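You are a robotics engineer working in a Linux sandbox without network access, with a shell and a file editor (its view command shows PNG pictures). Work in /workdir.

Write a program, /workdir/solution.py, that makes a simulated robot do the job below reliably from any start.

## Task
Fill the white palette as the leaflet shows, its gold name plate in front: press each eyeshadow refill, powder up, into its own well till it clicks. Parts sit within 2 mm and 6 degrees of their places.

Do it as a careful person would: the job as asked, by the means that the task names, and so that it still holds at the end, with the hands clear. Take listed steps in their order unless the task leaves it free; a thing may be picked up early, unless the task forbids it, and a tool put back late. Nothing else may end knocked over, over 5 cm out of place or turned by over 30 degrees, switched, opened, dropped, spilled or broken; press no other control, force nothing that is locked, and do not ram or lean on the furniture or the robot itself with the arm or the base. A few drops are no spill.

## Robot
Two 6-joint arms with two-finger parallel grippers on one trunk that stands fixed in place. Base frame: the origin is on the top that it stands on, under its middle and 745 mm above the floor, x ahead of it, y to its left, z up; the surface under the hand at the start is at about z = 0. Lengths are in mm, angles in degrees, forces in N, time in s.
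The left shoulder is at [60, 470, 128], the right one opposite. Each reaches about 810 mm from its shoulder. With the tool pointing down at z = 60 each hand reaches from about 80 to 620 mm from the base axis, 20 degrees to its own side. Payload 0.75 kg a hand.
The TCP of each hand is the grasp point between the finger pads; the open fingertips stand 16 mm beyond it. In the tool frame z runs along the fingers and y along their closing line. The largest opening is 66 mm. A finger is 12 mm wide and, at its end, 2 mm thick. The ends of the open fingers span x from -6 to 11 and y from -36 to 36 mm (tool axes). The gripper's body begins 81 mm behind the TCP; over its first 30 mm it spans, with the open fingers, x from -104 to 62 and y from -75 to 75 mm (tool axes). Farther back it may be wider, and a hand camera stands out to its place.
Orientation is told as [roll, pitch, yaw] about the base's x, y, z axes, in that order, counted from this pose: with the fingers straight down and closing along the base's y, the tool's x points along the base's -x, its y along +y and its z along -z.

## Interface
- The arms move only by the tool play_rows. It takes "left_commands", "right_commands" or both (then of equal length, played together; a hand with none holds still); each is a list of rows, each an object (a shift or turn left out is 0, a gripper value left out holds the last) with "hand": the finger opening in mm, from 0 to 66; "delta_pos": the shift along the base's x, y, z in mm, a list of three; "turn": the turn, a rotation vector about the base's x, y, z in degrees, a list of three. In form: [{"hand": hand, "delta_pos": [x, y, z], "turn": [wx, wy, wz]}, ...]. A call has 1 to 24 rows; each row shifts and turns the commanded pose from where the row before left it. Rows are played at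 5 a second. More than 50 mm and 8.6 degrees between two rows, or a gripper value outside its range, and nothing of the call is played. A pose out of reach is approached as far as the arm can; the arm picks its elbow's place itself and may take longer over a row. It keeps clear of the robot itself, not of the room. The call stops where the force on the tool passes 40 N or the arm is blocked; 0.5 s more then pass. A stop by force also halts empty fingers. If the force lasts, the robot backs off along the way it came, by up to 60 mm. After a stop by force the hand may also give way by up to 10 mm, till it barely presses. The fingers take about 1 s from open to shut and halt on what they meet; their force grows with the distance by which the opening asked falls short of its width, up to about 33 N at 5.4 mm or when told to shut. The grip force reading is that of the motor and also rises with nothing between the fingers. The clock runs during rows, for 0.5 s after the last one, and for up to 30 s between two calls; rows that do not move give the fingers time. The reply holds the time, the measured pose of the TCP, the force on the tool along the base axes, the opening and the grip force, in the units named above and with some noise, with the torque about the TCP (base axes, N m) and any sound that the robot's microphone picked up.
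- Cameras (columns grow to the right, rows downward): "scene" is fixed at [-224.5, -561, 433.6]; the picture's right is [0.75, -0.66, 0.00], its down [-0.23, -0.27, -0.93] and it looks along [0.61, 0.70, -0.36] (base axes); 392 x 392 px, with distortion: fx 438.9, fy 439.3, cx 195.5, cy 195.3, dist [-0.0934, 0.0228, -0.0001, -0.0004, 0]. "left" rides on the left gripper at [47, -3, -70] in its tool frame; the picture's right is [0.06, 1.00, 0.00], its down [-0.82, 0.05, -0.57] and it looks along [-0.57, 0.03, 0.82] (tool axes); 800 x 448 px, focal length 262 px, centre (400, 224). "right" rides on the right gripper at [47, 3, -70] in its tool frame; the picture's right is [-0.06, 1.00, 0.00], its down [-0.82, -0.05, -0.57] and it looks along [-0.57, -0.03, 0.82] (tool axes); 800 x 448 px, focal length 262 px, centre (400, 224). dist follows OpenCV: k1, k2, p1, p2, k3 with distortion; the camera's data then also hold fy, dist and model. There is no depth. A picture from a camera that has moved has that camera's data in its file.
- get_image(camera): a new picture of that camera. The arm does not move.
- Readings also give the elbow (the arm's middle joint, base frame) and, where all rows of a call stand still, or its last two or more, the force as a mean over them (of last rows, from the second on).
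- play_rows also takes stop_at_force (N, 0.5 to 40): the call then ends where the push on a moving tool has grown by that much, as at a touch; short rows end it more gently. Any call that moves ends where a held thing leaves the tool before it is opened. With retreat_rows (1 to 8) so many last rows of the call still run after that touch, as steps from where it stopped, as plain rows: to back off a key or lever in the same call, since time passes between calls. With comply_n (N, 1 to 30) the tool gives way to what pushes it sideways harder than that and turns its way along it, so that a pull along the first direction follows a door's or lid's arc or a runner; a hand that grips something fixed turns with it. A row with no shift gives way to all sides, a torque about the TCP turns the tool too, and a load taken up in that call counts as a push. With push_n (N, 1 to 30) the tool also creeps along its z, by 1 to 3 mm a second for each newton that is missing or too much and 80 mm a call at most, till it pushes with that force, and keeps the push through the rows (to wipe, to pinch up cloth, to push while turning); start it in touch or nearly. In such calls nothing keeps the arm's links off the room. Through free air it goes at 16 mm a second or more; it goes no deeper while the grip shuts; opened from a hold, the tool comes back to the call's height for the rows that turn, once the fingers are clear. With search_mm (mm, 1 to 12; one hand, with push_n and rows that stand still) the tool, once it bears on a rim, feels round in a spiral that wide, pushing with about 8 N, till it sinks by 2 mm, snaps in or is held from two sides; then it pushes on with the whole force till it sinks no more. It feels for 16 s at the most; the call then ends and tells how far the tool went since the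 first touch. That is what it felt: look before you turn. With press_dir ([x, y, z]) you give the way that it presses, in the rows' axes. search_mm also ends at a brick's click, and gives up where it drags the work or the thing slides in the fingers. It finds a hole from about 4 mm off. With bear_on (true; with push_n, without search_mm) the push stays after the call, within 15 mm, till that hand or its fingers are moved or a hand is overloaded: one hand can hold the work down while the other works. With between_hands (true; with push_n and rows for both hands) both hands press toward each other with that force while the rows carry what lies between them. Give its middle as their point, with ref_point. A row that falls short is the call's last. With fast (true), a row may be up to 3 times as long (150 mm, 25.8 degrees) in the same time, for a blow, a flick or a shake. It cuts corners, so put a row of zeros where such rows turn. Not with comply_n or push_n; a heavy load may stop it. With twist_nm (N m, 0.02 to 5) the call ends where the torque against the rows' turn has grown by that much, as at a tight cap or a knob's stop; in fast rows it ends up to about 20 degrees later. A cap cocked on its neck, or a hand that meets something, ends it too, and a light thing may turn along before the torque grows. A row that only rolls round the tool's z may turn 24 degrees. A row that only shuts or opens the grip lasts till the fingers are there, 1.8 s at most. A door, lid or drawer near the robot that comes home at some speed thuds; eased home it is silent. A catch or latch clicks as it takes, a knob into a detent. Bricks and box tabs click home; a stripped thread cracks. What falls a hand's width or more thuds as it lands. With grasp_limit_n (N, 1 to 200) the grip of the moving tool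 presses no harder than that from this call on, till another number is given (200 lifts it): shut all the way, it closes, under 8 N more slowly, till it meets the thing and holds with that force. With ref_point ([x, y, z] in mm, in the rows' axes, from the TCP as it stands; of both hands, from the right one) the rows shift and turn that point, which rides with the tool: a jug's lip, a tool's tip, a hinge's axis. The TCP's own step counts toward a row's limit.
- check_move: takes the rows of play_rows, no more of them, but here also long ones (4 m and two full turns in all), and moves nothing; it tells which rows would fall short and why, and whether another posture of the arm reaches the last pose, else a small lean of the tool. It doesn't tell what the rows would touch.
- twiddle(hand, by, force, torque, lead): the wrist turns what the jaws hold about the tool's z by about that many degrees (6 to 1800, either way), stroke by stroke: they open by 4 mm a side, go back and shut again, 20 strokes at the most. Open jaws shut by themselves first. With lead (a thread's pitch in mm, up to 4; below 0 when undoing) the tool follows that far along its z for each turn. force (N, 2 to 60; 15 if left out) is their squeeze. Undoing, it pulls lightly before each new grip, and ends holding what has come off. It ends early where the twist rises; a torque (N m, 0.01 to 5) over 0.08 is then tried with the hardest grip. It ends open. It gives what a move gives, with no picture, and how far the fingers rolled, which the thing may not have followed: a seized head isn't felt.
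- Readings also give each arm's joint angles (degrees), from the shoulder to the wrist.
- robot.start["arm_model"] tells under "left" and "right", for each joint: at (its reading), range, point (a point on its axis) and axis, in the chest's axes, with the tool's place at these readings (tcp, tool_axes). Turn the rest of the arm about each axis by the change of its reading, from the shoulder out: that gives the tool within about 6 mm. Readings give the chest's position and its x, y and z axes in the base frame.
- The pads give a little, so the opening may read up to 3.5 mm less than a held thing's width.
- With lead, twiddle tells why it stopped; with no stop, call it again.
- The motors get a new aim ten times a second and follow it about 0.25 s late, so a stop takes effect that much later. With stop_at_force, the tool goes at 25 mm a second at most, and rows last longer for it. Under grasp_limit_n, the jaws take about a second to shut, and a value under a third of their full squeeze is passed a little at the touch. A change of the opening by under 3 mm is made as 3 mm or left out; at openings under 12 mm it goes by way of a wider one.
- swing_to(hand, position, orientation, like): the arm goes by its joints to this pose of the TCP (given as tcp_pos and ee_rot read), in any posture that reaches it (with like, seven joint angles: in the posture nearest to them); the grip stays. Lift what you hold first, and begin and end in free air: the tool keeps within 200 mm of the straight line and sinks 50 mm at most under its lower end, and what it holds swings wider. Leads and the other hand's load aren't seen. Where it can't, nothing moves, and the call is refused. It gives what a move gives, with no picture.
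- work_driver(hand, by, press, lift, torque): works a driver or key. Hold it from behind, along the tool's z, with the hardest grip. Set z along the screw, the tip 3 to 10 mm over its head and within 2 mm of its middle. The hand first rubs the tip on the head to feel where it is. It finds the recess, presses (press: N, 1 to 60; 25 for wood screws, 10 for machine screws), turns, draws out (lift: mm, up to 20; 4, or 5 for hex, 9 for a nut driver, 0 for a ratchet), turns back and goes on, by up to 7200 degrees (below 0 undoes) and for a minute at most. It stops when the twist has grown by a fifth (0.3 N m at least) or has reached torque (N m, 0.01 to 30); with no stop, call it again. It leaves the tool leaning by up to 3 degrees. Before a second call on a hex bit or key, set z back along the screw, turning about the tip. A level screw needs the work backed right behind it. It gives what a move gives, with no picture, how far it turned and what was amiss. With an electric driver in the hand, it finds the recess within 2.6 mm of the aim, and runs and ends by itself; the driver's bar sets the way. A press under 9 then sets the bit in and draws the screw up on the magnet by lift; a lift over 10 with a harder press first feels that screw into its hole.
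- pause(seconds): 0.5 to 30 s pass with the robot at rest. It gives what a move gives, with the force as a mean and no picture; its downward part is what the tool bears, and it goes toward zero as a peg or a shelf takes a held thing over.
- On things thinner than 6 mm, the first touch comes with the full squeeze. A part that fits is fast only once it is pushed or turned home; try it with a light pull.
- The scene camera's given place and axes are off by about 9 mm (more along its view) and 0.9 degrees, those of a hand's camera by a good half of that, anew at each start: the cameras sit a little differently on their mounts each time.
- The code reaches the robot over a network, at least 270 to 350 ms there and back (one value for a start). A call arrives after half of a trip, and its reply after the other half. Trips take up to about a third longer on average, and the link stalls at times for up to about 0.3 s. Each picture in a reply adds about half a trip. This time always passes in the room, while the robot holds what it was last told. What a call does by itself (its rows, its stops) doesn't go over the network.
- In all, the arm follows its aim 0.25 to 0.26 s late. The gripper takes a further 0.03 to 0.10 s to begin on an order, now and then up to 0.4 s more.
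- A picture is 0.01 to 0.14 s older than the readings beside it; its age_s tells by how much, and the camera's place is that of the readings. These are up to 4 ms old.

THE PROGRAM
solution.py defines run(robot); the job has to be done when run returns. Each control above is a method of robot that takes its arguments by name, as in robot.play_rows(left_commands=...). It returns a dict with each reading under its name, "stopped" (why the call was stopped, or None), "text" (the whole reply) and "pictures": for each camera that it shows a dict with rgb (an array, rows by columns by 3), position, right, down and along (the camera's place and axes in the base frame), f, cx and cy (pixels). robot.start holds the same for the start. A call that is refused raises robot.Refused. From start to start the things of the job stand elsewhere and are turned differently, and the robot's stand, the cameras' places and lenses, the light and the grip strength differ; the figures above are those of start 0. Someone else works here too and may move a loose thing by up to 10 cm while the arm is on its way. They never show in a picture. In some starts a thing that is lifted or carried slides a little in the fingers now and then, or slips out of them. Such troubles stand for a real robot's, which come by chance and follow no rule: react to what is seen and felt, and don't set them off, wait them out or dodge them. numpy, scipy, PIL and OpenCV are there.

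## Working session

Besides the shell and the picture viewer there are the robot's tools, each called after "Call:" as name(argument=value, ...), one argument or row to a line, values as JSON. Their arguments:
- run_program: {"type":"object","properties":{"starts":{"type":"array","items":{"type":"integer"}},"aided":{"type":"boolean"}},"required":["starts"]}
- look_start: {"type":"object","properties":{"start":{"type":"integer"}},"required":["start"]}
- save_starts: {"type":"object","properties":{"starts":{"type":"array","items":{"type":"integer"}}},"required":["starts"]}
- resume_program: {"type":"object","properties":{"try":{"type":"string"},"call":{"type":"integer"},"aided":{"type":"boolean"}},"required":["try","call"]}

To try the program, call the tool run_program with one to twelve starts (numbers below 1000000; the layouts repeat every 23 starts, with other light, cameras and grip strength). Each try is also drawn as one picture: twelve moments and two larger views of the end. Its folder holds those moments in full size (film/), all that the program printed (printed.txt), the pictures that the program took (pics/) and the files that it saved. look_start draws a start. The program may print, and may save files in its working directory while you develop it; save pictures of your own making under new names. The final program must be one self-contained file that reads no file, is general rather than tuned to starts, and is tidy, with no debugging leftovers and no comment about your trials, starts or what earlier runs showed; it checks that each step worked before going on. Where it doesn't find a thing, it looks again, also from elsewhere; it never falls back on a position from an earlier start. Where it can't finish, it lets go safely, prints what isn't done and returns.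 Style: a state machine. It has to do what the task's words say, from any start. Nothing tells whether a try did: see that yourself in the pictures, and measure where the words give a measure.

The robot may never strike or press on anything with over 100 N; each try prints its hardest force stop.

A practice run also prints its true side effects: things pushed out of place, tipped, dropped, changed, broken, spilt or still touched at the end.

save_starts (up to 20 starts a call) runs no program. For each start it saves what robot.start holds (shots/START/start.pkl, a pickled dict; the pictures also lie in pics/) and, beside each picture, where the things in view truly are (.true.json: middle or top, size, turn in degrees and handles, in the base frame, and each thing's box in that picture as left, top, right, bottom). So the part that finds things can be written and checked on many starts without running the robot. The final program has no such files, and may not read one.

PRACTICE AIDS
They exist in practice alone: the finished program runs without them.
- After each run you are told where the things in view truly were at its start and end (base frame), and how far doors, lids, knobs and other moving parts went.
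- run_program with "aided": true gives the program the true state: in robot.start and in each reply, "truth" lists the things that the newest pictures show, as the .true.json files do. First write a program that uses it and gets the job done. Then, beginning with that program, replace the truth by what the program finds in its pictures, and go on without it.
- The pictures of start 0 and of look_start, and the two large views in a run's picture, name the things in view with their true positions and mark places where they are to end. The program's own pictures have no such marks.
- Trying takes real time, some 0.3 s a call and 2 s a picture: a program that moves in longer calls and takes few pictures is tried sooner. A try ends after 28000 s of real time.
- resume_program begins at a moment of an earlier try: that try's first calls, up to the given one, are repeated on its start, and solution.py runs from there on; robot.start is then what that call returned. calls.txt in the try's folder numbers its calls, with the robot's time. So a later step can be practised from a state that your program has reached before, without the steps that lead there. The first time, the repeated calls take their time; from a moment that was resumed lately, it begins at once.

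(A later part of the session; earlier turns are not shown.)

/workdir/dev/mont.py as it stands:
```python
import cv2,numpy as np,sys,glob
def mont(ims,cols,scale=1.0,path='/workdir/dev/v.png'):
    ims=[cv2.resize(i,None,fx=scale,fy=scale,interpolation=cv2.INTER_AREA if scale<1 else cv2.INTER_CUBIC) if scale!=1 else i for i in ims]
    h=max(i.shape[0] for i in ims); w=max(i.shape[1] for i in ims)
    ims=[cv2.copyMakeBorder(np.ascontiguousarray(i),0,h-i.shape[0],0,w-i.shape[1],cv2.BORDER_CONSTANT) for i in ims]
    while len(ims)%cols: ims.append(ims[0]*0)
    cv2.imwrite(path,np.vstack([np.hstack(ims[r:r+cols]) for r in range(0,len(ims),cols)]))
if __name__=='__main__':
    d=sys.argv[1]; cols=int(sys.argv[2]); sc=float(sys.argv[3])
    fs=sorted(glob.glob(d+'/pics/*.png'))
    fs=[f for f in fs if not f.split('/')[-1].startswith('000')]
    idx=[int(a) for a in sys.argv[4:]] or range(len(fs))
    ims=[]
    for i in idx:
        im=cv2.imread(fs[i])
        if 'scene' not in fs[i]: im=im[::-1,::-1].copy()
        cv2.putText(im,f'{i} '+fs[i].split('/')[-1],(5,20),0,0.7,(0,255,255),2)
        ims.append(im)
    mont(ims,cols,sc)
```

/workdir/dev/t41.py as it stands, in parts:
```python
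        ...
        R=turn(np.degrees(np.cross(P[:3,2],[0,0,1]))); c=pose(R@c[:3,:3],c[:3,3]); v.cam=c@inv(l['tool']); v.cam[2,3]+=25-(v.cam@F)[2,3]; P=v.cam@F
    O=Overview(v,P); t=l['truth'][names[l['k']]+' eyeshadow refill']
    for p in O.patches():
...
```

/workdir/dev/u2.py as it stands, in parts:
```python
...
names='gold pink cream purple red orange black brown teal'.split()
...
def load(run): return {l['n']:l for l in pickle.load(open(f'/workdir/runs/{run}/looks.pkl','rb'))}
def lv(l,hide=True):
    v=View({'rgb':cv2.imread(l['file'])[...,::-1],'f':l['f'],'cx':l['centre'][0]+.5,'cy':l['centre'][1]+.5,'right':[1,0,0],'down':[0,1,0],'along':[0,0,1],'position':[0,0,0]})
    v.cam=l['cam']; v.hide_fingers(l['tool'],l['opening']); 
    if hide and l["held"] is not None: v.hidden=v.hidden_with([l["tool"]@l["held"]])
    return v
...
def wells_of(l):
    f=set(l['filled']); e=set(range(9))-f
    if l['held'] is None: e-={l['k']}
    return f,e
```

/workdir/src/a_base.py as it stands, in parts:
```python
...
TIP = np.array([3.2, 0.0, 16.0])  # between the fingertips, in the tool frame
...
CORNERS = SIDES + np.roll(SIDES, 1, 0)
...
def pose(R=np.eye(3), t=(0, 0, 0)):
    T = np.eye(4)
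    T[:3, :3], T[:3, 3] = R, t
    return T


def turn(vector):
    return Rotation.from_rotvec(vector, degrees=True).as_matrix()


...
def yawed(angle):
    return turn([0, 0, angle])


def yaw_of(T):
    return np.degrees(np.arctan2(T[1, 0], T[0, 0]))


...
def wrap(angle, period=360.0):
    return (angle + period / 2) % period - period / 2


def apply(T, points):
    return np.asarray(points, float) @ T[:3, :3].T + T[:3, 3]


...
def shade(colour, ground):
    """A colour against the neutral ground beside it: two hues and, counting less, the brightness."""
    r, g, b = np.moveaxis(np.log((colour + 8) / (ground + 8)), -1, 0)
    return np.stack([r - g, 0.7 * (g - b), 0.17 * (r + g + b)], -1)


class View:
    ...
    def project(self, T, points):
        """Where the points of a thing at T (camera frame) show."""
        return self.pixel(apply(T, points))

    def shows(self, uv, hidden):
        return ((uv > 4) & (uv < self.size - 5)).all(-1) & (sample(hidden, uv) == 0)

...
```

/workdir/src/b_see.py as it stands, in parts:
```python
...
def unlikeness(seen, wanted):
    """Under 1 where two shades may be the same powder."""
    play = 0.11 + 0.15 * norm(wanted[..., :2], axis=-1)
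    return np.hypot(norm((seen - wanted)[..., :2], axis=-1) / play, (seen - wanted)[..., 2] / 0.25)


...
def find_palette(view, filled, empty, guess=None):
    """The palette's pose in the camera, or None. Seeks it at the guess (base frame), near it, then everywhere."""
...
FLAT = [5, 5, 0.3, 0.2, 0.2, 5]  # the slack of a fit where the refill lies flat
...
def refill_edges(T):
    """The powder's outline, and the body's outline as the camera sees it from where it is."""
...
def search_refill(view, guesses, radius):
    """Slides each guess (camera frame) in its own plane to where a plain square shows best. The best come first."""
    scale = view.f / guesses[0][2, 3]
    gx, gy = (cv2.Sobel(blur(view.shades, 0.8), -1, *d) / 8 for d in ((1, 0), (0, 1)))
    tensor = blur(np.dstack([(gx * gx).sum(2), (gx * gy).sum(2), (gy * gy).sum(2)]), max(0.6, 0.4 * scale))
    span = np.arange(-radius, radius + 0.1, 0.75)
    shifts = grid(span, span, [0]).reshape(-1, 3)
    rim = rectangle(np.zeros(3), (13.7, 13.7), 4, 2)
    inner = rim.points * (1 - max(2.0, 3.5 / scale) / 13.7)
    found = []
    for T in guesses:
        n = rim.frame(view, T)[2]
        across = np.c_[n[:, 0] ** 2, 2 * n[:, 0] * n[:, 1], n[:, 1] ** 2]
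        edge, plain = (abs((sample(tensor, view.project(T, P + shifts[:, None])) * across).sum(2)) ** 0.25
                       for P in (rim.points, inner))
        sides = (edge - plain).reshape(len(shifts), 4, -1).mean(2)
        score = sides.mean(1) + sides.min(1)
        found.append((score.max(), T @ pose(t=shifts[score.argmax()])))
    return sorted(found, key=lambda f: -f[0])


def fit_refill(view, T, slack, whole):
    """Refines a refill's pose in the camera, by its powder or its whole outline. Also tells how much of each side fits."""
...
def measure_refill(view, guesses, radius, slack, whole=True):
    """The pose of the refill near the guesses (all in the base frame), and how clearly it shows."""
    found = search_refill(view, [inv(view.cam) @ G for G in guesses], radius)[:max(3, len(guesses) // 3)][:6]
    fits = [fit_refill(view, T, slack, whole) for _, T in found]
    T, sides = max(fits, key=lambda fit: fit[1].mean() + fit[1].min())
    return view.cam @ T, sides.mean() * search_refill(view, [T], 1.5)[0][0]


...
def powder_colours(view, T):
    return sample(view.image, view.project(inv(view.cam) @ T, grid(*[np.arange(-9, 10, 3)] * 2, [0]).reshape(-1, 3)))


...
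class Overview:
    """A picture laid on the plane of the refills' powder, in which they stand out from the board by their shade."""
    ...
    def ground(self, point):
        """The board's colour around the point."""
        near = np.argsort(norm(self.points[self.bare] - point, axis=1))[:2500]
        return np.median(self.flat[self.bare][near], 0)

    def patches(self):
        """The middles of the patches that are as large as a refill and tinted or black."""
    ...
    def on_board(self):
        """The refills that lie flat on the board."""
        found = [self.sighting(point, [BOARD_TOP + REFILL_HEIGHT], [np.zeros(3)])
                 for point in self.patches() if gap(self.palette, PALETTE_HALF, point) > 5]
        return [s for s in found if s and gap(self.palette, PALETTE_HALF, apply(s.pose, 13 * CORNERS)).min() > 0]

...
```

View /workdir/dev/v.png

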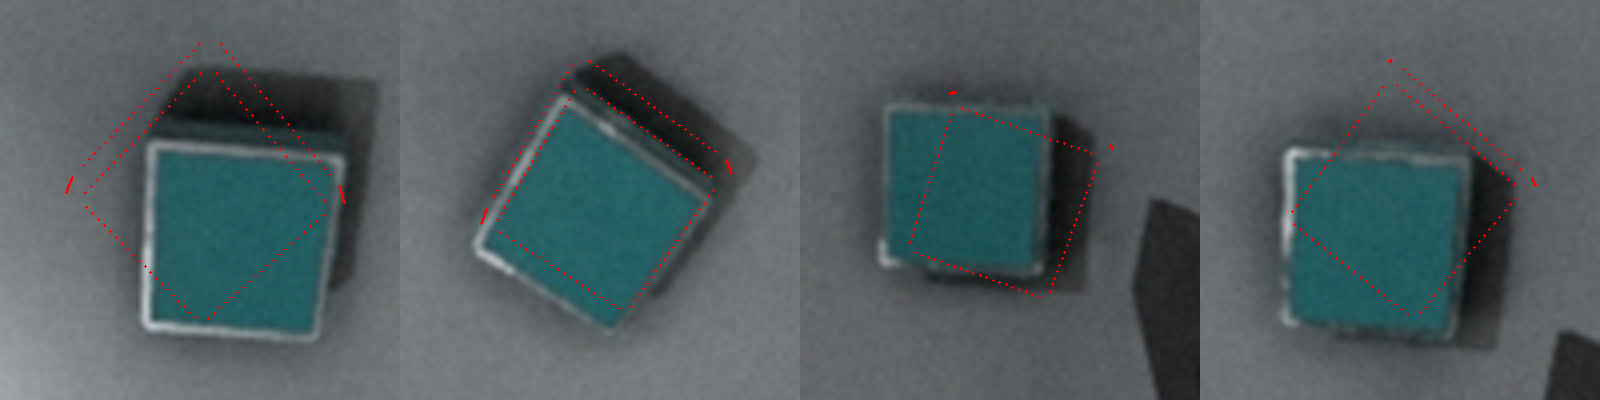

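```bash
cd /workdir/dev; cat > t42.py <<'EOF'
from u2 import *
# on_board at every locate/survey look: is the refill at hand found? 
import os
S=[];miss=[];t0=time.time();extra=0;tot=0
for run in sys.argv[1:]:
  L=load(run); ns=sorted(L)
  for n,l in L.items():
    if l['state'] not in('locate','survey') or l['palette'] is None or l['shades'] is None: continue
    v=lv(l); nx=L[ns[ns.index(n)+1]]
    f,e=wells_of(l); F=find_palette(v,f,e,l['palette']); P=l['palette']
    if F is not None:
        c=l['now']; R=turn(np.degrees(np.cross((v.cam@F)[:3,2],[0,0,1]))); v.cam=pose(R@c[:3,:3],c[:3,3])@inv(l['tool']); v.cam[2,3]+=25-(v.cam@F)[2,3]; P=v.cam@F
    O=Overview(v,P); found=O.on_board(); pk=O.patches()
    for k,name in enumerate(names):
        t=l['truth'].get(name+' eyeshadow refill')
        if not t or t['centre'][2]>17 or k in l['filled']: continue
        c=np.r_[t['centre'][:2],22]
        if not v.shows(v.project(inv(v.cam)@pose(t=c),32*CORNERS),v.hidden).all() and not (k==l['k'] and l['state']=='locate' and norm(apply(l['now'],TIP)[:2]-c[:2])<30): continue
        if norm(c-v.cam[:3,3])>330: continue
        m=[s for s in found if norm(s.pose[:3,3]-c)<22]; tot+=1
        if m and unlikeness(m[0].shade,l['shades']).argmin()==k and abs(wrap(yaw_of(m[0].pose)-t['yaw'],90))<9:
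            S.append([norm(pk-m[0].pose[:3,3],axis=1).min(),m[0].clearness])
        else: print(run,n,name,k==l['k'],'%.0f'%norm(c-v.cam[:3,3]),'WRONG' if m else 'missed',m and ('%.2f'%m[0].clearness,round(wrap(yaw_of(m[0].pose)-t['yaw'],90))))
print(len(S),tot,'%.0fs'%(time.time()-t0),np.percentile(S,[0,2,10,50,90,98,100],axis=0).T)
EOF
cat > par.sh <<'EOF'
#!/bin/sh
# par.sh script: runs it over the logged runs in two halves
python3 $1 023_start58 023_start39 023_start36 022_start4 022_start13 022_start19 > /tmp/a 2>&1 &
python3 $1 023_start40 023_start34 023_start46 022_start18 022_start1 022_start7 > /tmp/b 2>&1; wait; cat /tmp/a /tmp/b
EOF
chmod +x par.sh; ./par.sh t42.py
```

```text
023_start58 137 black False 183 missed []
023_start58 208 teal True 165 missed []
023_start58 213 teal True 178 missed []
023_start58 215 teal True 185 missed []
023_start58 217 teal True 177 missed []
023_start58 219 teal True 184 missed []
023_start58 221 teal True 176 missed []
023_start36 32 teal False 191 missed []
022_start4 57 red False 194 missed []
022_start13 29 teal False 196 missed []
022_start13 39 teal False 208 missed []
022_start13 41 teal False 214 missed []
137 149 131s [[0.18 0.29 0.65 1.29 2.48 3.49 5.18]
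 [0.23 0.3  0.43 0.65 0.87 0.99 1.42]]
023_start40 12 brown False 204 missed []
136 137 95s [[0.26 0.41 0.56 1.29 2.81 4.84 6.41]
 [0.23 0.32 0.5  0.7  0.89 1.1  1.31]]
```

```bash
cd /workdir/dev; cat > t43.py <<'EOF'
# caches levelled locate/survey views for quick experiments
from u2 import *
out=[]
for run in sys.argv[2:]:
  L=load(run)
  for n,l in L.items():
    if l['state'] not in('locate','survey') or l['palette'] is None or l['shades'] is None: continue
    v=lv(l); f,e=wells_of(l); F=find_palette(v,f,e,l['palette']); P=l['palette']
    if F is not None:
        c=l['now']; R=turn(np.degrees(np.cross((v.cam@F)[:3,2],[0,0,1]))); v.cam=pose(R@c[:3,:3],c[:3,3])@inv(l['tool']); v.cam[2,3]+=25-(v.cam@F)[2,3]; P=v.cam@F
    out.append({**l,'run':run,'cam':v.cam,'palette':P})
pickle.dump(out,open(sys.argv[1],'wb'))
EOF
python3 t43.py lv0.pkl 023_start58 023_start39 023_start36 022_start4 022_start13 022_start19 & python3 t43.py lv1.pkl 023_start40 023_start34 023_start46 022_start18 022_start1 022_start7 021_start8; wait
cat > t44.py <<'EOF'
from u2 import *
S=[];t0=time.time();tot=0;bad=[];extra=[]
for l in pickle.load(open(sys.argv[1],'rb')):
    v=lv(l); O=Overview(v,l['palette']); found=O.on_board(); n=l['n']; run=l['run']
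    C=[np.r_[t['centre'][:2],22] for name in names for t in [l['truth'].get(name+' eyeshadow refill')] if t]
    for s in found:
        if norm(np.array(C)-s.pose[:3,3],axis=1).min()>30 and unlikeness(s.shade,l['shades']).min()<1.4: extra.append((run[4:],n,names[unlikeness(s.shade,l['shades']).argmin()],s.pose[:2,3].round().tolist(),round(float(s.clearness),2)))
    for k,name in enumerate(names):
        t=l['truth'].get(name+' eyeshadow refill')
        if not t or t['centre'][2]>17 or k in l['filled']: continue
        c=np.r_[t['centre'][:2],22]
        if not v.shows(v.project(inv(v.cam)@pose(t=c),28*CORNERS),v.hidden).all() and not (k==l['k'] and l['state']=='locate' and norm(apply(l['now'],TIP)[:2]-c[:2])<30): continue
        if norm(c-v.cam[:3,3])>350: continue
        m=[s for s in found if norm(s.pose[:3,3]-c)<22]; tot+=1
        if m and unlikeness(m[0].shade,l['shades']).argmin()==k and abs(wrap(yaw_of(m[0].pose)-t['yaw'],90))<9: S.append(m[0].clearness)
        else: bad.append(f"{run[9:]}/{n}{name}{'!'*(k==l['k'])}{' WRONG' if m else ''}")
print(len(S),tot,'%.0fs'%(time.time()-t0),np.percentile(S,[0,2,10,50,90]),bad,'extra',extra)
EOF
cat > p44.sh <<'EOF'
python3 t44.py lv0.pkl > /tmp/a 2>&1 & python3 t44.py lv1.pkl >/tmp/b 2>&1; wait; cat /tmp/a /tmp/b
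EOF
sh p44.sh; cp ../src/b_see.py /tmp/b_see0.py; sed -i 's|max(2.0, 3.5 / scale)|max(2.5, 5 / scale)|' ../src/b_see.py; sh p44.sh
```

```text
143 156 60s [0.23 0.29 0.43 0.65 0.86] ['58/137black', '58/208teal!', '58/213teal!', '58/215teal!', '58/217teal!', '58/219teal!', '58/221teal!', '36/32teal', '4/57red', '4/57teal', '13/29teal', '13/39teal', '13/41teal'] extra []
169 170 54s [0.23 0.33 0.49 0.67 0.89] ['8/88purple'] extra [('start8', 12, 'red', [379.0, 172.0], 0.34), ('start8', 12, 'pink', [265.0, 178.0], 0.44)]
154 156 62s [0.26 0.5  0.77 1.11 1.39] ['58/137black', '58/208teal!'] extra [('start58', 21, 'black', [299.0, 120.0], 0.42), ('start4', 33, 'black', [313.0, 118.0], 0.47)]
170 170 55s [0.34 0.73 0.9  1.14 1.49] [] extra [('start7', 12, 'black', [300.0, 170.0], 0.38), ('start8', 12, 'red', [379.0, 172.0], 0.59), ('start8', 12, 'pink', [265.0, 178.0], 0.62), ('start8', 14, 'black', [319.0, 214.0], 0.39)]
```

```bash
cd /workdir/dev; cat > t45.py <<'EOF'
from u2 import *
A=pickle.load(open('lv0.pkl','rb'))+pickle.load(open('lv1.pkl','rb')); ims=[]
def crop(v,T,t):
    u=v.project(T,[0,0,0]).astype(int); im=cv2.getRectSubPix(v.image[...,::-1].astype(np.uint8),(130,130),tuple(map(float,u))); im=cv2.resize(im,None,fx=3,fy=3,interpolation=cv2.INTER_CUBIC)
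    for e in refill_edges(T):
        for q in (v.project(T,e.points)-u+64.5+.33)*3: cv2.circle(im,tuple(q.astype(int).tolist()),1,(0,0,255),-1)
    cv2.putText(im,t,(5,15),0,.5,(0,255,255),1); ims.append(im)
for run,n,p in [('58',137,(305,150)),('58',208,(245,185)),('58',21,(299,120)),('4',33,(313,118)),('7',12,(300,170)),('8',14,(319,214))]:
    l=[l for l in A if l['run'].endswith('start'+run) and l['n']==n][0]; v=lv(l); O=Overview(v,l['palette']); pk=O.patches(); q=pk[norm(pk[:,:2]-p,axis=1).argmin()]
    G=[pose(yawed(y),q) for y in range(0,90,10)]; T,c=measure_refill(v,G,9,FLAT); crop(v,inv(v.cam)@T,f'{run}/{n} {c:.2f}'); print(run,n,q,T[:3,3],c,fit_refill(v,inv(v.cam)@T,FLAT,True)[1],shade(np.median(powder_colours(v,T),0),O.ground(q)),l['shades'][6])
    T,sd=fit_refill(v,inv(v.cam)@T,[5,5,10,.2,.2,5],True); print('    ',(v.cam@T)[:3,3],sd)
mont(ims,3,1)
EOF
python3 t45.py
```

```text
58 137 [248. 178.  22.] [255.22 179.23  21.97] 0.2862994785806296 [0.8  0.9  0.45 0.8 ] [-0.81 -0.01 -0.23] [-0.   -0.02 -0.45]
     [256.34 180.36  24.03] [0.8  0.85 0.3  0.85]
58 208 [244. 182.  22.] [242.73 182.19  22.11] 0.17300339679749693 [0.6  0.5  0.35 0.7 ] [-0.8  -0.01 -0.23] [ 0.01 -0.02 -0.45]
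     [243.05 182.    22.35] [0.6  0.5  0.35 0.8 ]
58 21 [298. 120.  22.] [299.08 119.5   22.07] 0.4232360543122367 [0.   0.95 1.   0.45] [-0.   -0.02 -0.73] [ 0.   -0.03 -0.39]
     [297.97 113.52  25.59] [0.   0.95 1.   0.8 ]
4 33 [312. 116.  22.] [313.09 118.49  22.02] 0.46602069605327123 [0.55 1.   0.95 1.  ] [-0.06  0.03 -0.66] [-0.01 -0.02 -0.45]
     [313.   118.08  22.18] [0.55 1.   0.95 1.  ]
7 12 [298. 168.  22.] [300.28 170.2   22.04] 0.3824553009178936 [0.45 0.85 1.   1.  ] [-0.07  0.01 -0.7 ] [ 0.02 -0.03 -0.45]
     [300.14 169.38  22.38] [0.45 0.85 1.   1.  ]
8 14 [316. 212.  22.] [318.86 213.6   22.06] 0.39218031617829474 [0.65 1.   0.6  1.  ] [-0.07 -0.01 -0.71] [ 0.02 -0.03 -0.44]
     [318.08 211.    23.25] [0.6 1.  0.6 1. ]
```

View /workdir/dev/v.png

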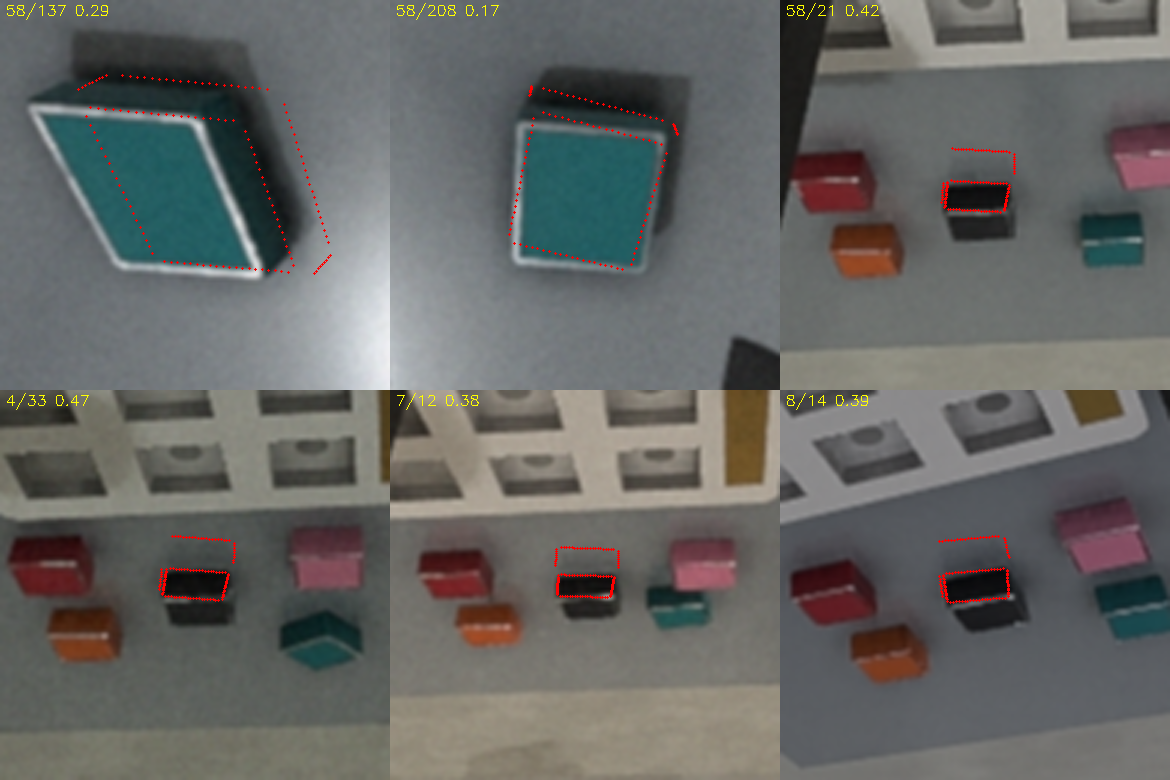

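```bash
cd /workdir; wc -l src/*.py; cat src/a_base.py src/b_see.py
```

```text
  258 src/a_base.py
  307 src/b_see.py
  276 src/c_arm.py
  526 src/d_job.py
 1367 total
"""Fills the palette with the eyeshadow refills as its leaflet shows.

Lengths are in mm, angles in degrees, poses are 4 x 4 matrices. A refill's pose is that of the
middle of its powder; the palette's is that of the middle of its top, with y away from the name plate.
"""
import itertools
from collections import Counter
from dataclasses import dataclass

import cv2
import numpy as np
from numpy.linalg import inv, norm
from scipy.ndimage import gaussian_filter1d, maximum_filter
from scipy.spatial.transform import Rotation

BOARD_TOP = 9.0
PALETTE_TOP = 25.0
PALETTE_HALF = np.array([75.0, 83.0])
WELL_HALF = 15.4
WELLS = [np.array([x, y, 0.0]) for y in (54, 8, -38) for x in (46, 0, -46)]  # in the order of the leaflet's steps
REFILL_HEIGHT = 13.0
STANDS_OUT = 6.0  # a seated refill above the palette
POWDER_HALF = 13.18
TIP = np.array([3.2, 0.0, 16.0])  # between the fingertips, in the tool frame
FINGER = np.array([[-2, 0, 16], [8.3, 0, 16], [8.3, 2, 16], [20, 21, -37], [28, 27, -47], [24, 21, -67],
                   [1, 47, -66], [-35, 9, -68], [-20, 5, -45]])  # its outline as the hand's camera sees it
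DOWN = np.diag([-1.0, 1.0, -1.0])  # the tool's axes at zero roll, pitch and yaw
SIDES = np.array([[1.0, 0, 0], [0, 1, 0], [-1, 0, 0], [0, -1, 0]])
CORNERS = SIDES + np.roll(SIDES, 1, 0)


# ---------------------------------------------------------------- geometry

def pose(R=np.eye(3), t=(0, 0, 0)):
    T = np.eye(4)
    T[:3, :3], T[:3, 3] = R, t
    return T


def turn(vector):
    return Rotation.from_rotvec(vector, degrees=True).as_matrix()


def turn_of(R):
    return Rotation.from_matrix(R).as_rotvec(degrees=True)


def yawed(angle):
    return turn([0, 0, angle])


def yaw_of(T):
    return np.degrees(np.arctan2(T[1, 0], T[0, 0]))


def tilt_of(T):
    return np.degrees(np.arccos(min(1.0, T[2, 2])))


def wrap(angle, period=360.0):
    return (angle + period / 2) % period - period / 2


def apply(T, points):
    return np.asarray(points, float) @ T[:3, :3].T + T[:3, 3]


def unit(v):
    return v / np.maximum(norm(v, axis=-1, keepdims=True), 1e-9)


def raised(T, height):
    return pose(t=[0, 0, height]) @ T


def difference(goal, T):
    """The shift and the turn that take T to goal."""
    return np.r_[goal[:3, 3] - T[:3, 3], turn_of(goal[:3, :3] @ T[:3, :3].T)]


def grid(*spans):
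    return np.stack(np.meshgrid(*spans, indexing='ij'), -1).astype(float)


def gap(T, half, points):
    """How far the points lie outside a rectangle at T, seen from above; below 0 inside it."""
    beyond = abs(apply(inv(T), points)[..., :2]) - half
    return norm(np.maximum(beyond, 0), axis=-1) + np.minimum(beyond.max(-1), 0)


def squared_up(T, yaw):
    """The pose of a square thing, counted from the side that comes nearest to that yaw."""
    return T @ pose(yawed(90 * np.round((yaw - yaw_of(T)) / 90)))


# ---------------------------------------------------------------- pictures and edges

def sample(image, uv):
    flat = np.asarray(uv, np.float32).reshape(-1, 2)
    padded = np.concatenate([flat, np.zeros((512 - len(flat) % 512, 2), np.float32)]).reshape(-1, 512, 2)
    out = cv2.remap(image, padded, None, cv2.INTER_LINEAR, borderMode=cv2.BORDER_REPLICATE)
    return out.reshape(-1, *image.shape[2:])[:len(flat)].reshape(*uv.shape[:-1], *image.shape[2:])


def blur(image, sigma):
    return cv2.GaussianBlur(image, (0, 0), sigma)


def grow(mask, by):
    return cv2.dilate(mask, np.ones((2 * by + 1, 2 * by + 1), np.uint8))


def shade(colour, ground):
    """A colour against the neutral ground beside it: two hues and, counting less, the brightness."""
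    r, g, b = np.moveaxis(np.log((colour + 8) / (ground + 8)), -1, 0)
    return np.stack([r - g, 0.7 * (g - b), 0.17 * (r + g + b)], -1)


class View:
    """A hand camera's picture. cam is the camera's pose; hidden marks what the fingers and their load cover."""

    def __init__(self, picture):
        self.image = np.asarray(picture['rgb'], np.float32)
        self.shades = 8 * shade(self.image, 128)
        self.f = picture['f']
        self.centre = np.array([picture['cx'], picture['cy']]) - 0.5
        self.size = np.array(self.image.shape[1::-1])
        axes = np.array([picture['right'], picture['down'], picture['along']]).T
        self.cam = pose(Rotation.from_matrix(axes).as_matrix(), picture['position'])
        self.hidden = np.zeros(self.image.shape[:2], np.uint8)

    def pixel(self, Q):
        return Q[..., :2] / np.maximum(Q[..., 2:], 1.0) * self.f + self.centre

    def project(self, T, points):
        """Where the points of a thing at T (camera frame) show."""
        return self.pixel(apply(T, points))

    def shows(self, uv, hidden):
        return ((uv > 4) & (uv < self.size - 5)).all(-1) & (sample(hidden, uv) == 0)

    def hide_fingers(self, tool, opening):
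        for side in (-1, 1):
            outline = self.project(tool, (FINGER + [0, opening / 2, 0]) * [1, side, 1])
            cv2.fillPoly(self.hidden, [outline.round().astype(np.int32)], 1)

    def hidden_with(self, refills, height=REFILL_HEIGHT):
        """What is hidden once refills at these poses cover their part of the picture, too."""
        mask = self.hidden.copy()
        for T in refills:
            corners = apply(T, grid((-15, 15), (-15, 15), (0, -height)).reshape(-1, 3))
            if corners[:, 2].min() > 1:
                cv2.fillConvexPoly(mask, cv2.convexHull(self.pixel(corners).round().astype(np.int32)), 1)
        return mask

    def from_above(self, image, z, step):
        """The image laid on the level plane at z: its points, its values and where it is seen."""
        points = grid(np.arange(120, 500, step), np.arange(-560, 560, step), [z])[:, :, 0]
        Q = apply(inv(self.cam), points)
        uv = self.pixel(Q)
        return points, sample(image, uv), self.shows(uv, grow(self.hidden, 3)) & (Q[..., 2] > 20)


class Edges:
    """Points on a model's edges, each with the edge's direction and the way out of its face."""

    def __init__(self, points=(), along=(), out=()):
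        self.points, self.along, self.out = (np.array(a, float).reshape(-1, 3) for a in (points, along, out))

    def __len__(self):
        return len(self.points)

    def __getitem__(self, k):
        return Edges(self.points[k], self.along[k], self.out[k])

    def __add__(self, other):
        return Edges(np.r_[self.points, other.points], np.r_[self.along, other.along], np.r_[self.out, other.out])

    def frame(self, view, T):
        """Each point's pixel, with the edge's tangent and outward normal in the picture."""
        uv = view.project(T, self.points)
        t = unit(view.project(T, self.points + 0.1 * self.along) - uv)
        n = np.c_[t[:, 1], -t[:, 0]]
        return uv, t, n * np.sign(np.sum(n * (view.project(T, self.points + 0.1 * self.out) - uv), 1))[:, None]


def line(a, b, out, step):
    a, b = np.array(a, float), np.array(b, float)
    count = int(norm(b - a) / step) + 1
    return Edges(np.linspace(a, b, count), [unit(b - a)] * count, [out] * count)


def rectangle(centre, half, step, trim, sign=1):
    edges, half = Edges(), np.r_[half, 0]
    for d, e in zip(SIDES, np.roll(SIDES, -1, 0)):
        middle, span = centre + d * half, e * (half - trim)
        edges += line(middle - span, middle + span, sign * d, step)
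    return edges


def find_edges(view, image, edges, T, reach, least, first=False):
    """Seeks each edge along its normal: a fall in a grey image, any change in a colour image.

    Takes the strongest one nearby or, with first, the innermost clear one. Returns pixels, normals and success.
    """
    uv, t, n = edges.frame(view, T)
    s = np.arange(-reach - 3, reach + 3.01, 0.5)
    across = uv[:, None] + n[:, None] * s[:, None]
    profile = np.mean([sample(image, across + t[:, None] * k) for k in range(-2, 3)], 0)
    slope = 2 * gaussian_filter1d(profile, 1.4, axis=1, order=1)
    slope = norm(slope, axis=2) if slope.ndim == 3 else -slope
    peaks = slope * ((slope >= np.roll(slope, 1, 1)) & (slope > np.roll(slope, -1, 1)) & (slope > least) & (abs(s) <= reach))
    if first:
        k = (peaks > 0.4 * peaks.max(1, keepdims=True)).argmax(1)
    else:
        k = (peaks * np.exp(-0.5 * (s / reach) ** 2)).argmax(1)
    a, b, c = (slope[np.arange(len(k)), k + d] for d in (-1, 0, 1))
    offset = s[k] + np.clip(0.25 * (a - c) / np.minimum(a - 2 * b + c, -1e-9), -0.5, 0.5)
    return uv + n * offset[:, None], n, peaks.max(1) > 0


def fit_pose(view, T, points, seen, normals, scale, prior, slack):
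    """Robust least squares for a thing's pose in the camera; slack is how far it may lie from prior."""
    hold = 0.25 / np.r_[slack[:3], np.radians(slack[3:])] ** 2
    for _ in range(5):
        Q = apply(T, points)
        miss = np.sum((view.pixel(Q) - seen) * normals, 1)
        d = (np.c_[normals, -np.sum(normals * Q[:, :2], 1) / Q[:, 2]] * view.f / Q[:, 2:]) @ T[:3, :3]
        J = np.c_[d, np.cross(points, d)]
        weight = 1 / (1 + (miss / scale) ** 2) ** 2
        off = inv(prior) @ T
        pull = hold * np.r_[off[:3, 3], np.radians(turn_of(off[:3, :3]))]
        step = -np.linalg.solve(J.T @ (J * weight[:, None]) + np.diag(hold), J.T @ (weight * miss) + pull)
        T = T @ pose(turn(np.degrees(step[3:])), step[:3])
    return T, abs(np.sum((view.project(T, points) - seen) * normals, 1))


# ---------------------------------------------------------------- finding the fingers

def find_fingers(view, nominal, opening):
    """The tool's pose in its camera, from the outline of the open fingertips, and the share of it that fits."""
    edges = Edges()
    for s in (-1, 1):
        y = s * opening / 2
        edges += line([0.3, y, 16], [6.2, y, 16], [0, s, 0], 0.8)
        edges += line([-1.88, y, 14.5], [-4.0, y, 2], [0, s, 0], 1.1)
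        edges += line([8.6, y + s * 1.8, 14.5], [10.9, y + s * 1.8, 8], [-1, 0, 0], 0.8)
    image = view.image.max(2)
    smooth = np.minimum(blur(image, 1.5), np.median(image[:image.shape[0] // 2]))
    shifts = grid(*[np.arange(-25, 25.1, 1.25)] * 3).reshape(-1, 3)
    n = edges[::2].frame(view, nominal)[2]
    uv = view.project(nominal, edges[::2].points + shifts[:, None])
    score = (sample(smooth, uv - 2.5 * n) + sample(smooth, uv - 7 * n) - 2 * sample(smooth, uv + 2.5 * n)).mean(1)
    T = nominal @ pose(t=shifts[score.argmax()])
    for reach in (4, 3, 2):
        seen, n, ok = find_edges(view, image, edges, T, reach, 1.5)
        T, miss = fit_pose(view, T, edges.points[ok], seen[ok], n[ok], 0.8, nominal, [20, 20, 20, 0.5, 0.1, 0.5])
    return T, np.sum(miss < 0.8) / len(edges)


# ---------------------------------------------------------------- colours and the leaflet

PLATE = grid(np.arange(-50, 51, 5), (-73, -66), [0]).reshape(-1, 3)


def unlikeness(seen, wanted):
    """Under 1 where two shades may be the same powder."""
    play = 0.11 + 0.15 * norm(wanted[..., :2], axis=-1)
    return np.hypot(norm((seen - wanted)[..., :2], axis=-1) / play, (seen - wanted)[..., 2] / 0.25)


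def is_gold(tint):
    return tint[1] > 0.2 and 0 < tint[0] < tint[1]


def printed_squares(view):
    """The middles of the small, solid patches that are darker than what is around them."""
    dark = blur(view.image.min(2), 0.6)
    ink = dark < 0.7 * cv2.morphologyEx(dark, cv2.MORPH_CLOSE, np.ones((31, 31), np.uint8))
    ink = cv2.morphologyEx(ink.astype(np.uint8), cv2.MORPH_OPEN, np.ones((5, 5), np.uint8))
    _, _, stats, middles = cv2.connectedComponentsWithStats(ink, connectivity=4)
    width, height, area = stats[:, 2:].T
    return middles[(area > 50) & (area < 1000) & (area > 0.45 * np.maximum(width, height) ** 2)]


def read_leaflet(view):
    """The shade for each well, from the leaflet's picture of the full palette, or None."""
    wells = np.array(WELLS)[:, :2]
    patch = grid(*[np.arange(-6, 7, 3)] * 2).reshape(-1, 2)
    between = grid((-23, 23), (31, -15)).reshape(-1, 1, 2) + patch / 3
    squares = printed_squares(view)
    best, clearest = None, 0.15
    for middle in squares:
        for x, y in itertools.permutations(sorted(squares - middle, key=norm)[1:7], 2):
            if x[1] * y[0] - x[0] * y[1] < 0.8 * norm(x) * norm(y) or not 0.6 < norm(x) / norm(y) < 1.7:
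                continue
            misses = norm((middle + (wells - wells[4]) / 46 @ [x, y])[:, None] - squares, axis=2)
            hit = misses.min(1) < 0.25 * norm(x)
            H = cv2.findHomography(wells[hit], squares[misses.argmin(1)[hit]])[0] if hit.sum() >= 7 else None
            if H is None:
                continue
            uv = [cv2.perspectiveTransform(points, H) for points in (wells[:, None] + patch, between, PLATE[None, :, :2])]
            if not all(view.shows(points, view.hidden).all() for points in uv):
                continue
            colours, paper, plate = (np.median(sample(view.image, points), 1) for points in uv)
            shades = shade(colours, paper.mean(0))
            apart = np.sort(norm(shades[:, None] - shades, axis=2), 1)[:, 1].min()
            if is_gold(shade(plate[0], paper.mean(0))) and apart > clearest:
                best, clearest = shades, apart
    return best


# ---------------------------------------------------------------- finding the palette

OUTLINE = rectangle(np.zeros(3), PALETTE_HALF, 4, 12)
PLATE_RIM = rectangle(np.array([0, -69.5, 0.1]), (60, 7.5), 3, 2, -1)


def well_rims(wells):
    return sum((rectangle(WELLS[k], (WELL_HALF, WELL_HALF), 2.5, 2.5, -1) for k in wells), Edges())


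def fit_palette(view, T, filled, empty, reaches, slack):
    """Refines the palette's pose in the camera.

    Returns it, how many more edge points fit than miss, and the share that fits in the worse of its two directions.
    """
    prior, grey = T, view.image.min(2)
    white = OUTLINE + well_rims(empty)
    facing = np.sum((inv(T)[:3, 3] - OUTLINE.points) * OUTLINE.out, 1) > 0
    white.points[:len(OUTLINE), 2] -= facing * (PALETTE_TOP - BOARD_TOP)  # a side that faces the camera ends at its foot
    tinted = sum((rectangle(WELLS[k] + [0, 0, STANDS_OUT], (POWDER_HALF, POWDER_HALF), 4, 3) for k in filled), PLATE_RIM)
    edges = white + tinted
    closeness = np.clip(120 / inv(T)[2, 3], 1, 1.6)
    for reach in np.round(closeness * np.array(reaches)):
        hidden = view.hidden_with([T @ pose(t=WELLS[k] + [0, 0, STANDS_OUT + 1]) for k in filled], STANDS_OUT + 1)
        found = find_edges(view, grey, white, T, reach, 1.5), find_edges(view, view.shades, tinted, T, reach, 0.12, True)
        seen, n, ok = (np.concatenate(a) for a in zip(*found))
        visible = np.r_[view.shows(view.project(T, white.points), grow(hidden, 4)),
                        view.shows(view.project(T, tinted.points), grow(view.hidden, 4))] & (apply(T, edges.points)[:, 2] > 20)
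        ok &= visible
        T, miss = fit_pose(view, T, edges.points[ok], seen[ok], n[ok], max(0.7, reach / 2.5), prior, slack)
    good = np.zeros(len(edges), bool)
    good[ok] = miss < np.maximum(1.0, 0.4 * view.f / apply(T, edges.points[ok])[:, 2])
    ways = abs(edges.out[:, :2]).T > 0.5
    return T, 2 * good.sum() - visible.sum(), min(good[way].sum() / max(30, visible[way].sum()) for way in ways)


def palette_guesses(view, empty, near=None, step=2.0):
    """The likeliest poses of the palette, near a given one or anywhere, by its edges in the view from above."""
    points, flat, seen = view.from_above(np.log(view.image.min(2) + 20), PALETTE_TOP, step)
    slope = np.dstack(np.gradient(blur(flat, 1.0)))
    slope = blur(slope * seen[..., None] / (norm(slope, axis=2, keepdims=True) + 0.04), 1.0)
    edges = OUTLINE + OUTLINE + PLATE_RIM + well_rims(empty)
    half = int(115 / step)
    slope = cv2.copyMakeBorder(slope, half, half, half, half, cv2.BORDER_CONSTANT)
    allowed = True if near is None else norm(points - near[:3, 3], axis=2) < 25
    found = []
    for yaw in np.arange(0, 360, 6) if near is None else yaw_of(near) + np.arange(-9, 10, 3):
        R = yawed(yaw)
        template = np.zeros((2 * half + 1, 2 * half + 1, 2), np.float32)
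        cells = ((edges.points @ R.T)[:, :2] / step).round().astype(int) + half
        np.add.at(template, tuple(cells.T), -(edges.out @ R.T)[:, :2])
        score = cv2.matchTemplate(slope, template, cv2.TM_CCORR) * allowed
        found.append((score.max(), pose(R, points[np.unravel_index(score.argmax(), score.shape)])))
    scores = np.array([score for score, _ in found])
    best = np.flatnonzero(scores == maximum_filter(scores, 7, mode='wrap'))
    return [found[k][1] for k in sorted(best, key=lambda k: -scores[k])[:6]]


def shows_plate(view, T):
    """Whether the name plate is in view, and gold, where a palette at T has it."""
    plate, white = (view.project(T, PLATE * [1, y, 1] + [0, shift, 0]) for y, shift in ((1, 0), (0, -58)))
    seen = view.shows(plate, view.hidden)
    return seen.sum() >= 10 and is_gold(shade(*(np.median(sample(view.image, uv[seen]), 0) for uv in (plate, white))))


def find_palette(view, filled, empty, guess=None):
    """The palette's pose in the camera, or None. Seeks it at the guess (base frame), near it, then everywhere."""
    def plausible(T):
        turned_as_before = guess is not None and abs(wrap(yaw_of(view.cam @ T) - yaw_of(guess))) < 35
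        return tilt_of(view.cam @ T) < 10 and (turned_as_before or shows_plate(view, T))

    found = []
    if guess is not None:
        found = [fit_palette(view, inv(view.cam) @ guess, filled, empty, (10, 7, 5, 3, 2), (10, 10, 3, 1, 1, 5))]
        T, score, share = found[0]
        if score > 70 and share > 0.8 and tilt_of(view.cam @ T) < 10:
            return T
    for near in [None] if guess is None else [guess, None]:
        for G, z in itertools.product(palette_guesses(view, empty, near), [0] if near is None else [0, 5, -5]):
            found.append(fit_palette(view, inv(view.cam) @ raised(G, z), filled, empty, (8, 6, 4, 3, 2, 2), (30, 30, 20, 5, 5, 10)))
        T, score, share = max((fit for fit in found if plausible(fit[0])), key=lambda fit: fit[1], default=(None, 0, 0))
        if score > 95 and share > 0.8:
            break
    return T if score > 95 and share > 0.66 else None


# ---------------------------------------------------------------- finding the refills

FLAT = [5, 5, 0.3, 0.2, 0.2, 5]  # the slack of a fit where the refill lies flat
CLOSE_BY = [5, 5, 2, 0.2, 0.2, 5]  # the same, where it is near enough for its size to tell its distance
ANYHOW = [5, 5, 3, 4, 4, 5]


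def refill_edges(T):
    """The powder's outline, and the body's outline as the camera sees it from where it is."""
    eye, body = inv(T)[:3, 3], Edges()
    for d, e in zip(SIDES, np.roll(SIDES, -1, 0)):
        if eye @ d > 24:
            foot = 14.75 * d - [0, 0, 12.5]
            body += line(foot - 12.5 * e, foot + 12.5 * e, d, 1.2)
        if (eye @ d > 15) != (eye @ e > 15):
            corner = 14.8 * (d + e)
            body += line(corner - [0, 0, 3.5], corner - [0, 0, 11.5], e if eye @ d > 15 else d, 1.0)
    return rectangle(np.zeros(3), (POWDER_HALF, POWDER_HALF), 1.2, 1.5), body


def search_refill(view, guesses, radius):
    """Slides each guess (camera frame) in its own plane to where a plain square shows best. The best come first."""
    scale = view.f / guesses[0][2, 3]
    gx, gy = (cv2.Sobel(blur(view.shades, 0.8), -1, *d) / 8 for d in ((1, 0), (0, 1)))
    tensor = blur(np.dstack([(gx * gx).sum(2), (gx * gy).sum(2), (gy * gy).sum(2)]), max(0.6, 0.4 * scale))
    span = np.arange(-radius, radius + 0.1, 0.75)
    shifts = grid(span, span, [0]).reshape(-1, 3)
    rim = rectangle(np.zeros(3), (13.7, 13.7), 4, 2)
    inner = rim.points * (1 - max(2.5, 5 / scale) / 13.7)
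    found = []
    for T in guesses:
        n = rim.frame(view, T)[2]
        across = np.c_[n[:, 0] ** 2, 2 * n[:, 0] * n[:, 1], n[:, 1] ** 2]
        edge, plain = (abs((sample(tensor, view.project(T, P + shifts[:, None])) * across).sum(2)) ** 0.25
                       for P in (rim.points, inner))
        sides = (edge - plain).reshape(len(shifts), 4, -1).mean(2)
        score = sides.mean(1) + sides.min(1)
        found.append((score.max(), T @ pose(t=shifts[score.argmax()])))
    return sorted(found, key=lambda f: -f[0])


def fit_refill(view, T, slack, whole):
    """Refines a refill's pose in the camera, by its powder or its whole outline. Also tells how much of each side fits."""
    prior = T
    for reach in np.maximum(2, np.round(np.array([3, 2.5, 2, 1.6]) * view.f / T[2, 3]) / 2):
        powder, body = refill_edges(T)
        parts = [(powder, True)] + [(body, False)] * (whole and len(body) > 0)
        points = np.vstack([edges.points for edges, _ in parts])
        found = [find_edges(view, view.shades, edges, T, reach, 0.12, first) for edges, first in parts]
        seen, n, ok = (np.concatenate(a) for a in zip(*found))
        T, miss = fit_pose(view, T, points[ok], seen[ok], n[ok], max(0.8, reach / 2.5), prior, slack)
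    good = np.zeros(len(points))
    good[ok] = miss < max(1.0, 0.5 * view.f / T[2, 3])
    return T, good[:len(powder)].reshape(4, -1).mean(1)


def measure_refill(view, guesses, radius, slack, whole=True):
    """The pose of the refill near the guesses (all in the base frame), and how clearly it shows."""
    found = search_refill(view, [inv(view.cam) @ G for G in guesses], radius)[:max(3, len(guesses) // 3)][:6]
    fits = [fit_refill(view, T, slack, whole) for _, T in found]
    T, sides = max(fits, key=lambda fit: fit[1].mean() + fit[1].min())
    return view.cam @ T, sides.mean() * search_refill(view, [T], 1.5)[0][0]


class Hold:
    """How a refill's rim looked when the fingers shut on it. Later pictures tell by that how it has slid."""
    RIM = rectangle(np.zeros(3), (13.7, 13.7), 2.5, 2)
    ACROSS = RIM.points[:, None] + RIM.out[:, None] * np.arange(-1.8, 1.9, 0.45)[:, None]
    SHIFTS = grid(np.arange(-7, 7.1, 0.5), [0], np.arange(-7.5, 3.1, 0.75)).reshape(-1, 3)

    def __init__(self, view, T):
        self.first = self.latest = T  # in the camera frame
        self.pattern = self.profiles(view, T, self.ACROSS)

    @staticmethod
    def profiles(view, T, points):
        hues = blur(view.shades, 0.8) * np.float32([1, 1, 0.3])  # in these, shadows hardly show
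        change = np.diff(sample(hues, view.project(T, points)), axis=-2)
        return change / (norm(change, axis=(-2, -1), keepdims=True) + 0.08)

    def likeness(self, view, T, shifts):
        return (self.profiles(view, T, self.ACROSS + shifts[:, None, None]) * self.pattern).sum((2, 3)).mean(1)

    def follow(self, view):
        """The refill's pose in the camera now, or None if it does not show."""
        found = [(self.likeness(view, self.latest, np.zeros((1, 3)))[0] + 0.06, self.latest)]
        for pitch in range(-21, 22, 3):
            T = self.first @ pose(turn([0, pitch, 0]))
            likeness = self.likeness(view, T, self.SHIFTS)
            found.append((likeness.max(), T @ pose(t=self.SHIFTS[likeness.argmax()])))
        likeness, T = max(found, key=lambda f: f[0])
        if likeness < 0.3:
            return None
        self.latest = T
        return T


def turned_a_little(T):
    return [T @ pose(yawed(angle), [0, 0, z]) for angle in (0, -3, 3, -7, 7) for z in (0, -3, 3)]


def powder_colours(view, T):
    return sample(view.image, view.project(inv(view.cam) @ T, grid(*[np.arange(-9, 10, 3)] * 2, [0]).reshape(-1, 3)))


@dataclass
class Sighting:
    """A refill as it was seen. flat tells that it lies flat on the board."""
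    pose: np.ndarray
    shade: np.ndarray
    clearness: float
    flat: bool


class Overview:
    """A picture laid on the plane of the refills' powder, in which they stand out from the board by their shade."""
    CLEAR = 0.22

    def __init__(self, view, palette):
        self.view, self.palette = view, palette
        self.points, self.flat, self.seen = view.from_above(view.image, BOARD_TOP + REFILL_HEIGHT, 2.0)
        self.seen &= norm(self.points - view.cam[:3, 3], axis=2) < 420
        self.bare = self.seen & (gap(palette, PALETTE_HALF, self.points) > 8)

    def ground(self, point):
        """The board's colour around the point."""
        near = np.argsort(norm(self.points[self.bare] - point, axis=1))[:2500]
        return np.median(self.flat[self.bare][near], 0)

    def patches(self):
        """The middles of the patches that are as large as a refill and tinted or black."""
        if self.bare.sum() < 500:
            return []
        shades = shade(blur(self.flat, 1.0), self.ground(self.points[self.seen].mean(0)))
        standing_out = np.maximum(norm(shades[..., :2], axis=2), -0.4 * shades[..., 2]) * self.seen
        standing_out = blur(cv2.erode(standing_out, np.ones((9, 9), np.uint8)), 1.5)
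        peaks = (standing_out == maximum_filter(standing_out, 15)) & (standing_out > 0.07)
        return self.points[peaks][np.argsort(-standing_out[peaks])[:14]]

    def sighting(self, point, heights, tilts):
        """The refill that the camera sees toward the point, with its powder at one of the heights, or None."""
        eye = self.view.cam[:3, 3]
        places = [eye + (point - eye) * (eye[2] - z) / (eye[2] - point[2]) for z in heights]
        guesses = [pose(yawed(yaw) @ turn(tilt), place) for place in places for tilt in tilts for yaw in range(0, 90, 10)]
        flat = len(guesses) == 9
        T, clearness = measure_refill(self.view, guesses, 9, FLAT if flat else ANYHOW, whole=flat)
        shades = shade(powder_colours(self.view, T), self.ground(point))
        tint = np.median(shades, 0)
        even = np.percentile(norm(shades - tint, axis=1), 80) < 0.1 + 0.1 * norm(tint)
        in_view = self.view.shows(self.view.project(inv(self.view.cam) @ T, 15 * CORNERS), self.view.hidden).all()
        if clearness > self.CLEAR and even and in_view and (norm(tint[:2]) > 0.09 or tint[2] < -0.25):
            return Sighting(T, tint, clearness, flat)
        return None

    def on_board(self):
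        """The refills that lie flat on the board."""
        found = [self.sighting(point, [BOARD_TOP + REFILL_HEIGHT], [np.zeros(3)])
                 for point in self.patches() if gap(self.palette, PALETTE_HALF, point) > 5]
        return [s for s in found if s and gap(self.palette, PALETTE_HALF, apply(s.pose, 13 * CORNERS)).min() > 0]

    def astray(self, wanted):
        """The refills of that shade that lie in a well, on the palette or against something."""
        tilts = [np.zeros(3), *(15 * SIDES), *(32 * SIDES)]
        places = [(point, pose(t=point)) for point in self.patches()]
        found = [self.sighting(point, (26, 32, 38), tilts) for point, T in places
                 if unlikeness(shade(np.median(powder_colours(self.view, T), 0), self.ground(point)), wanted) < 1.3]
        return [s for s in found if s]
```

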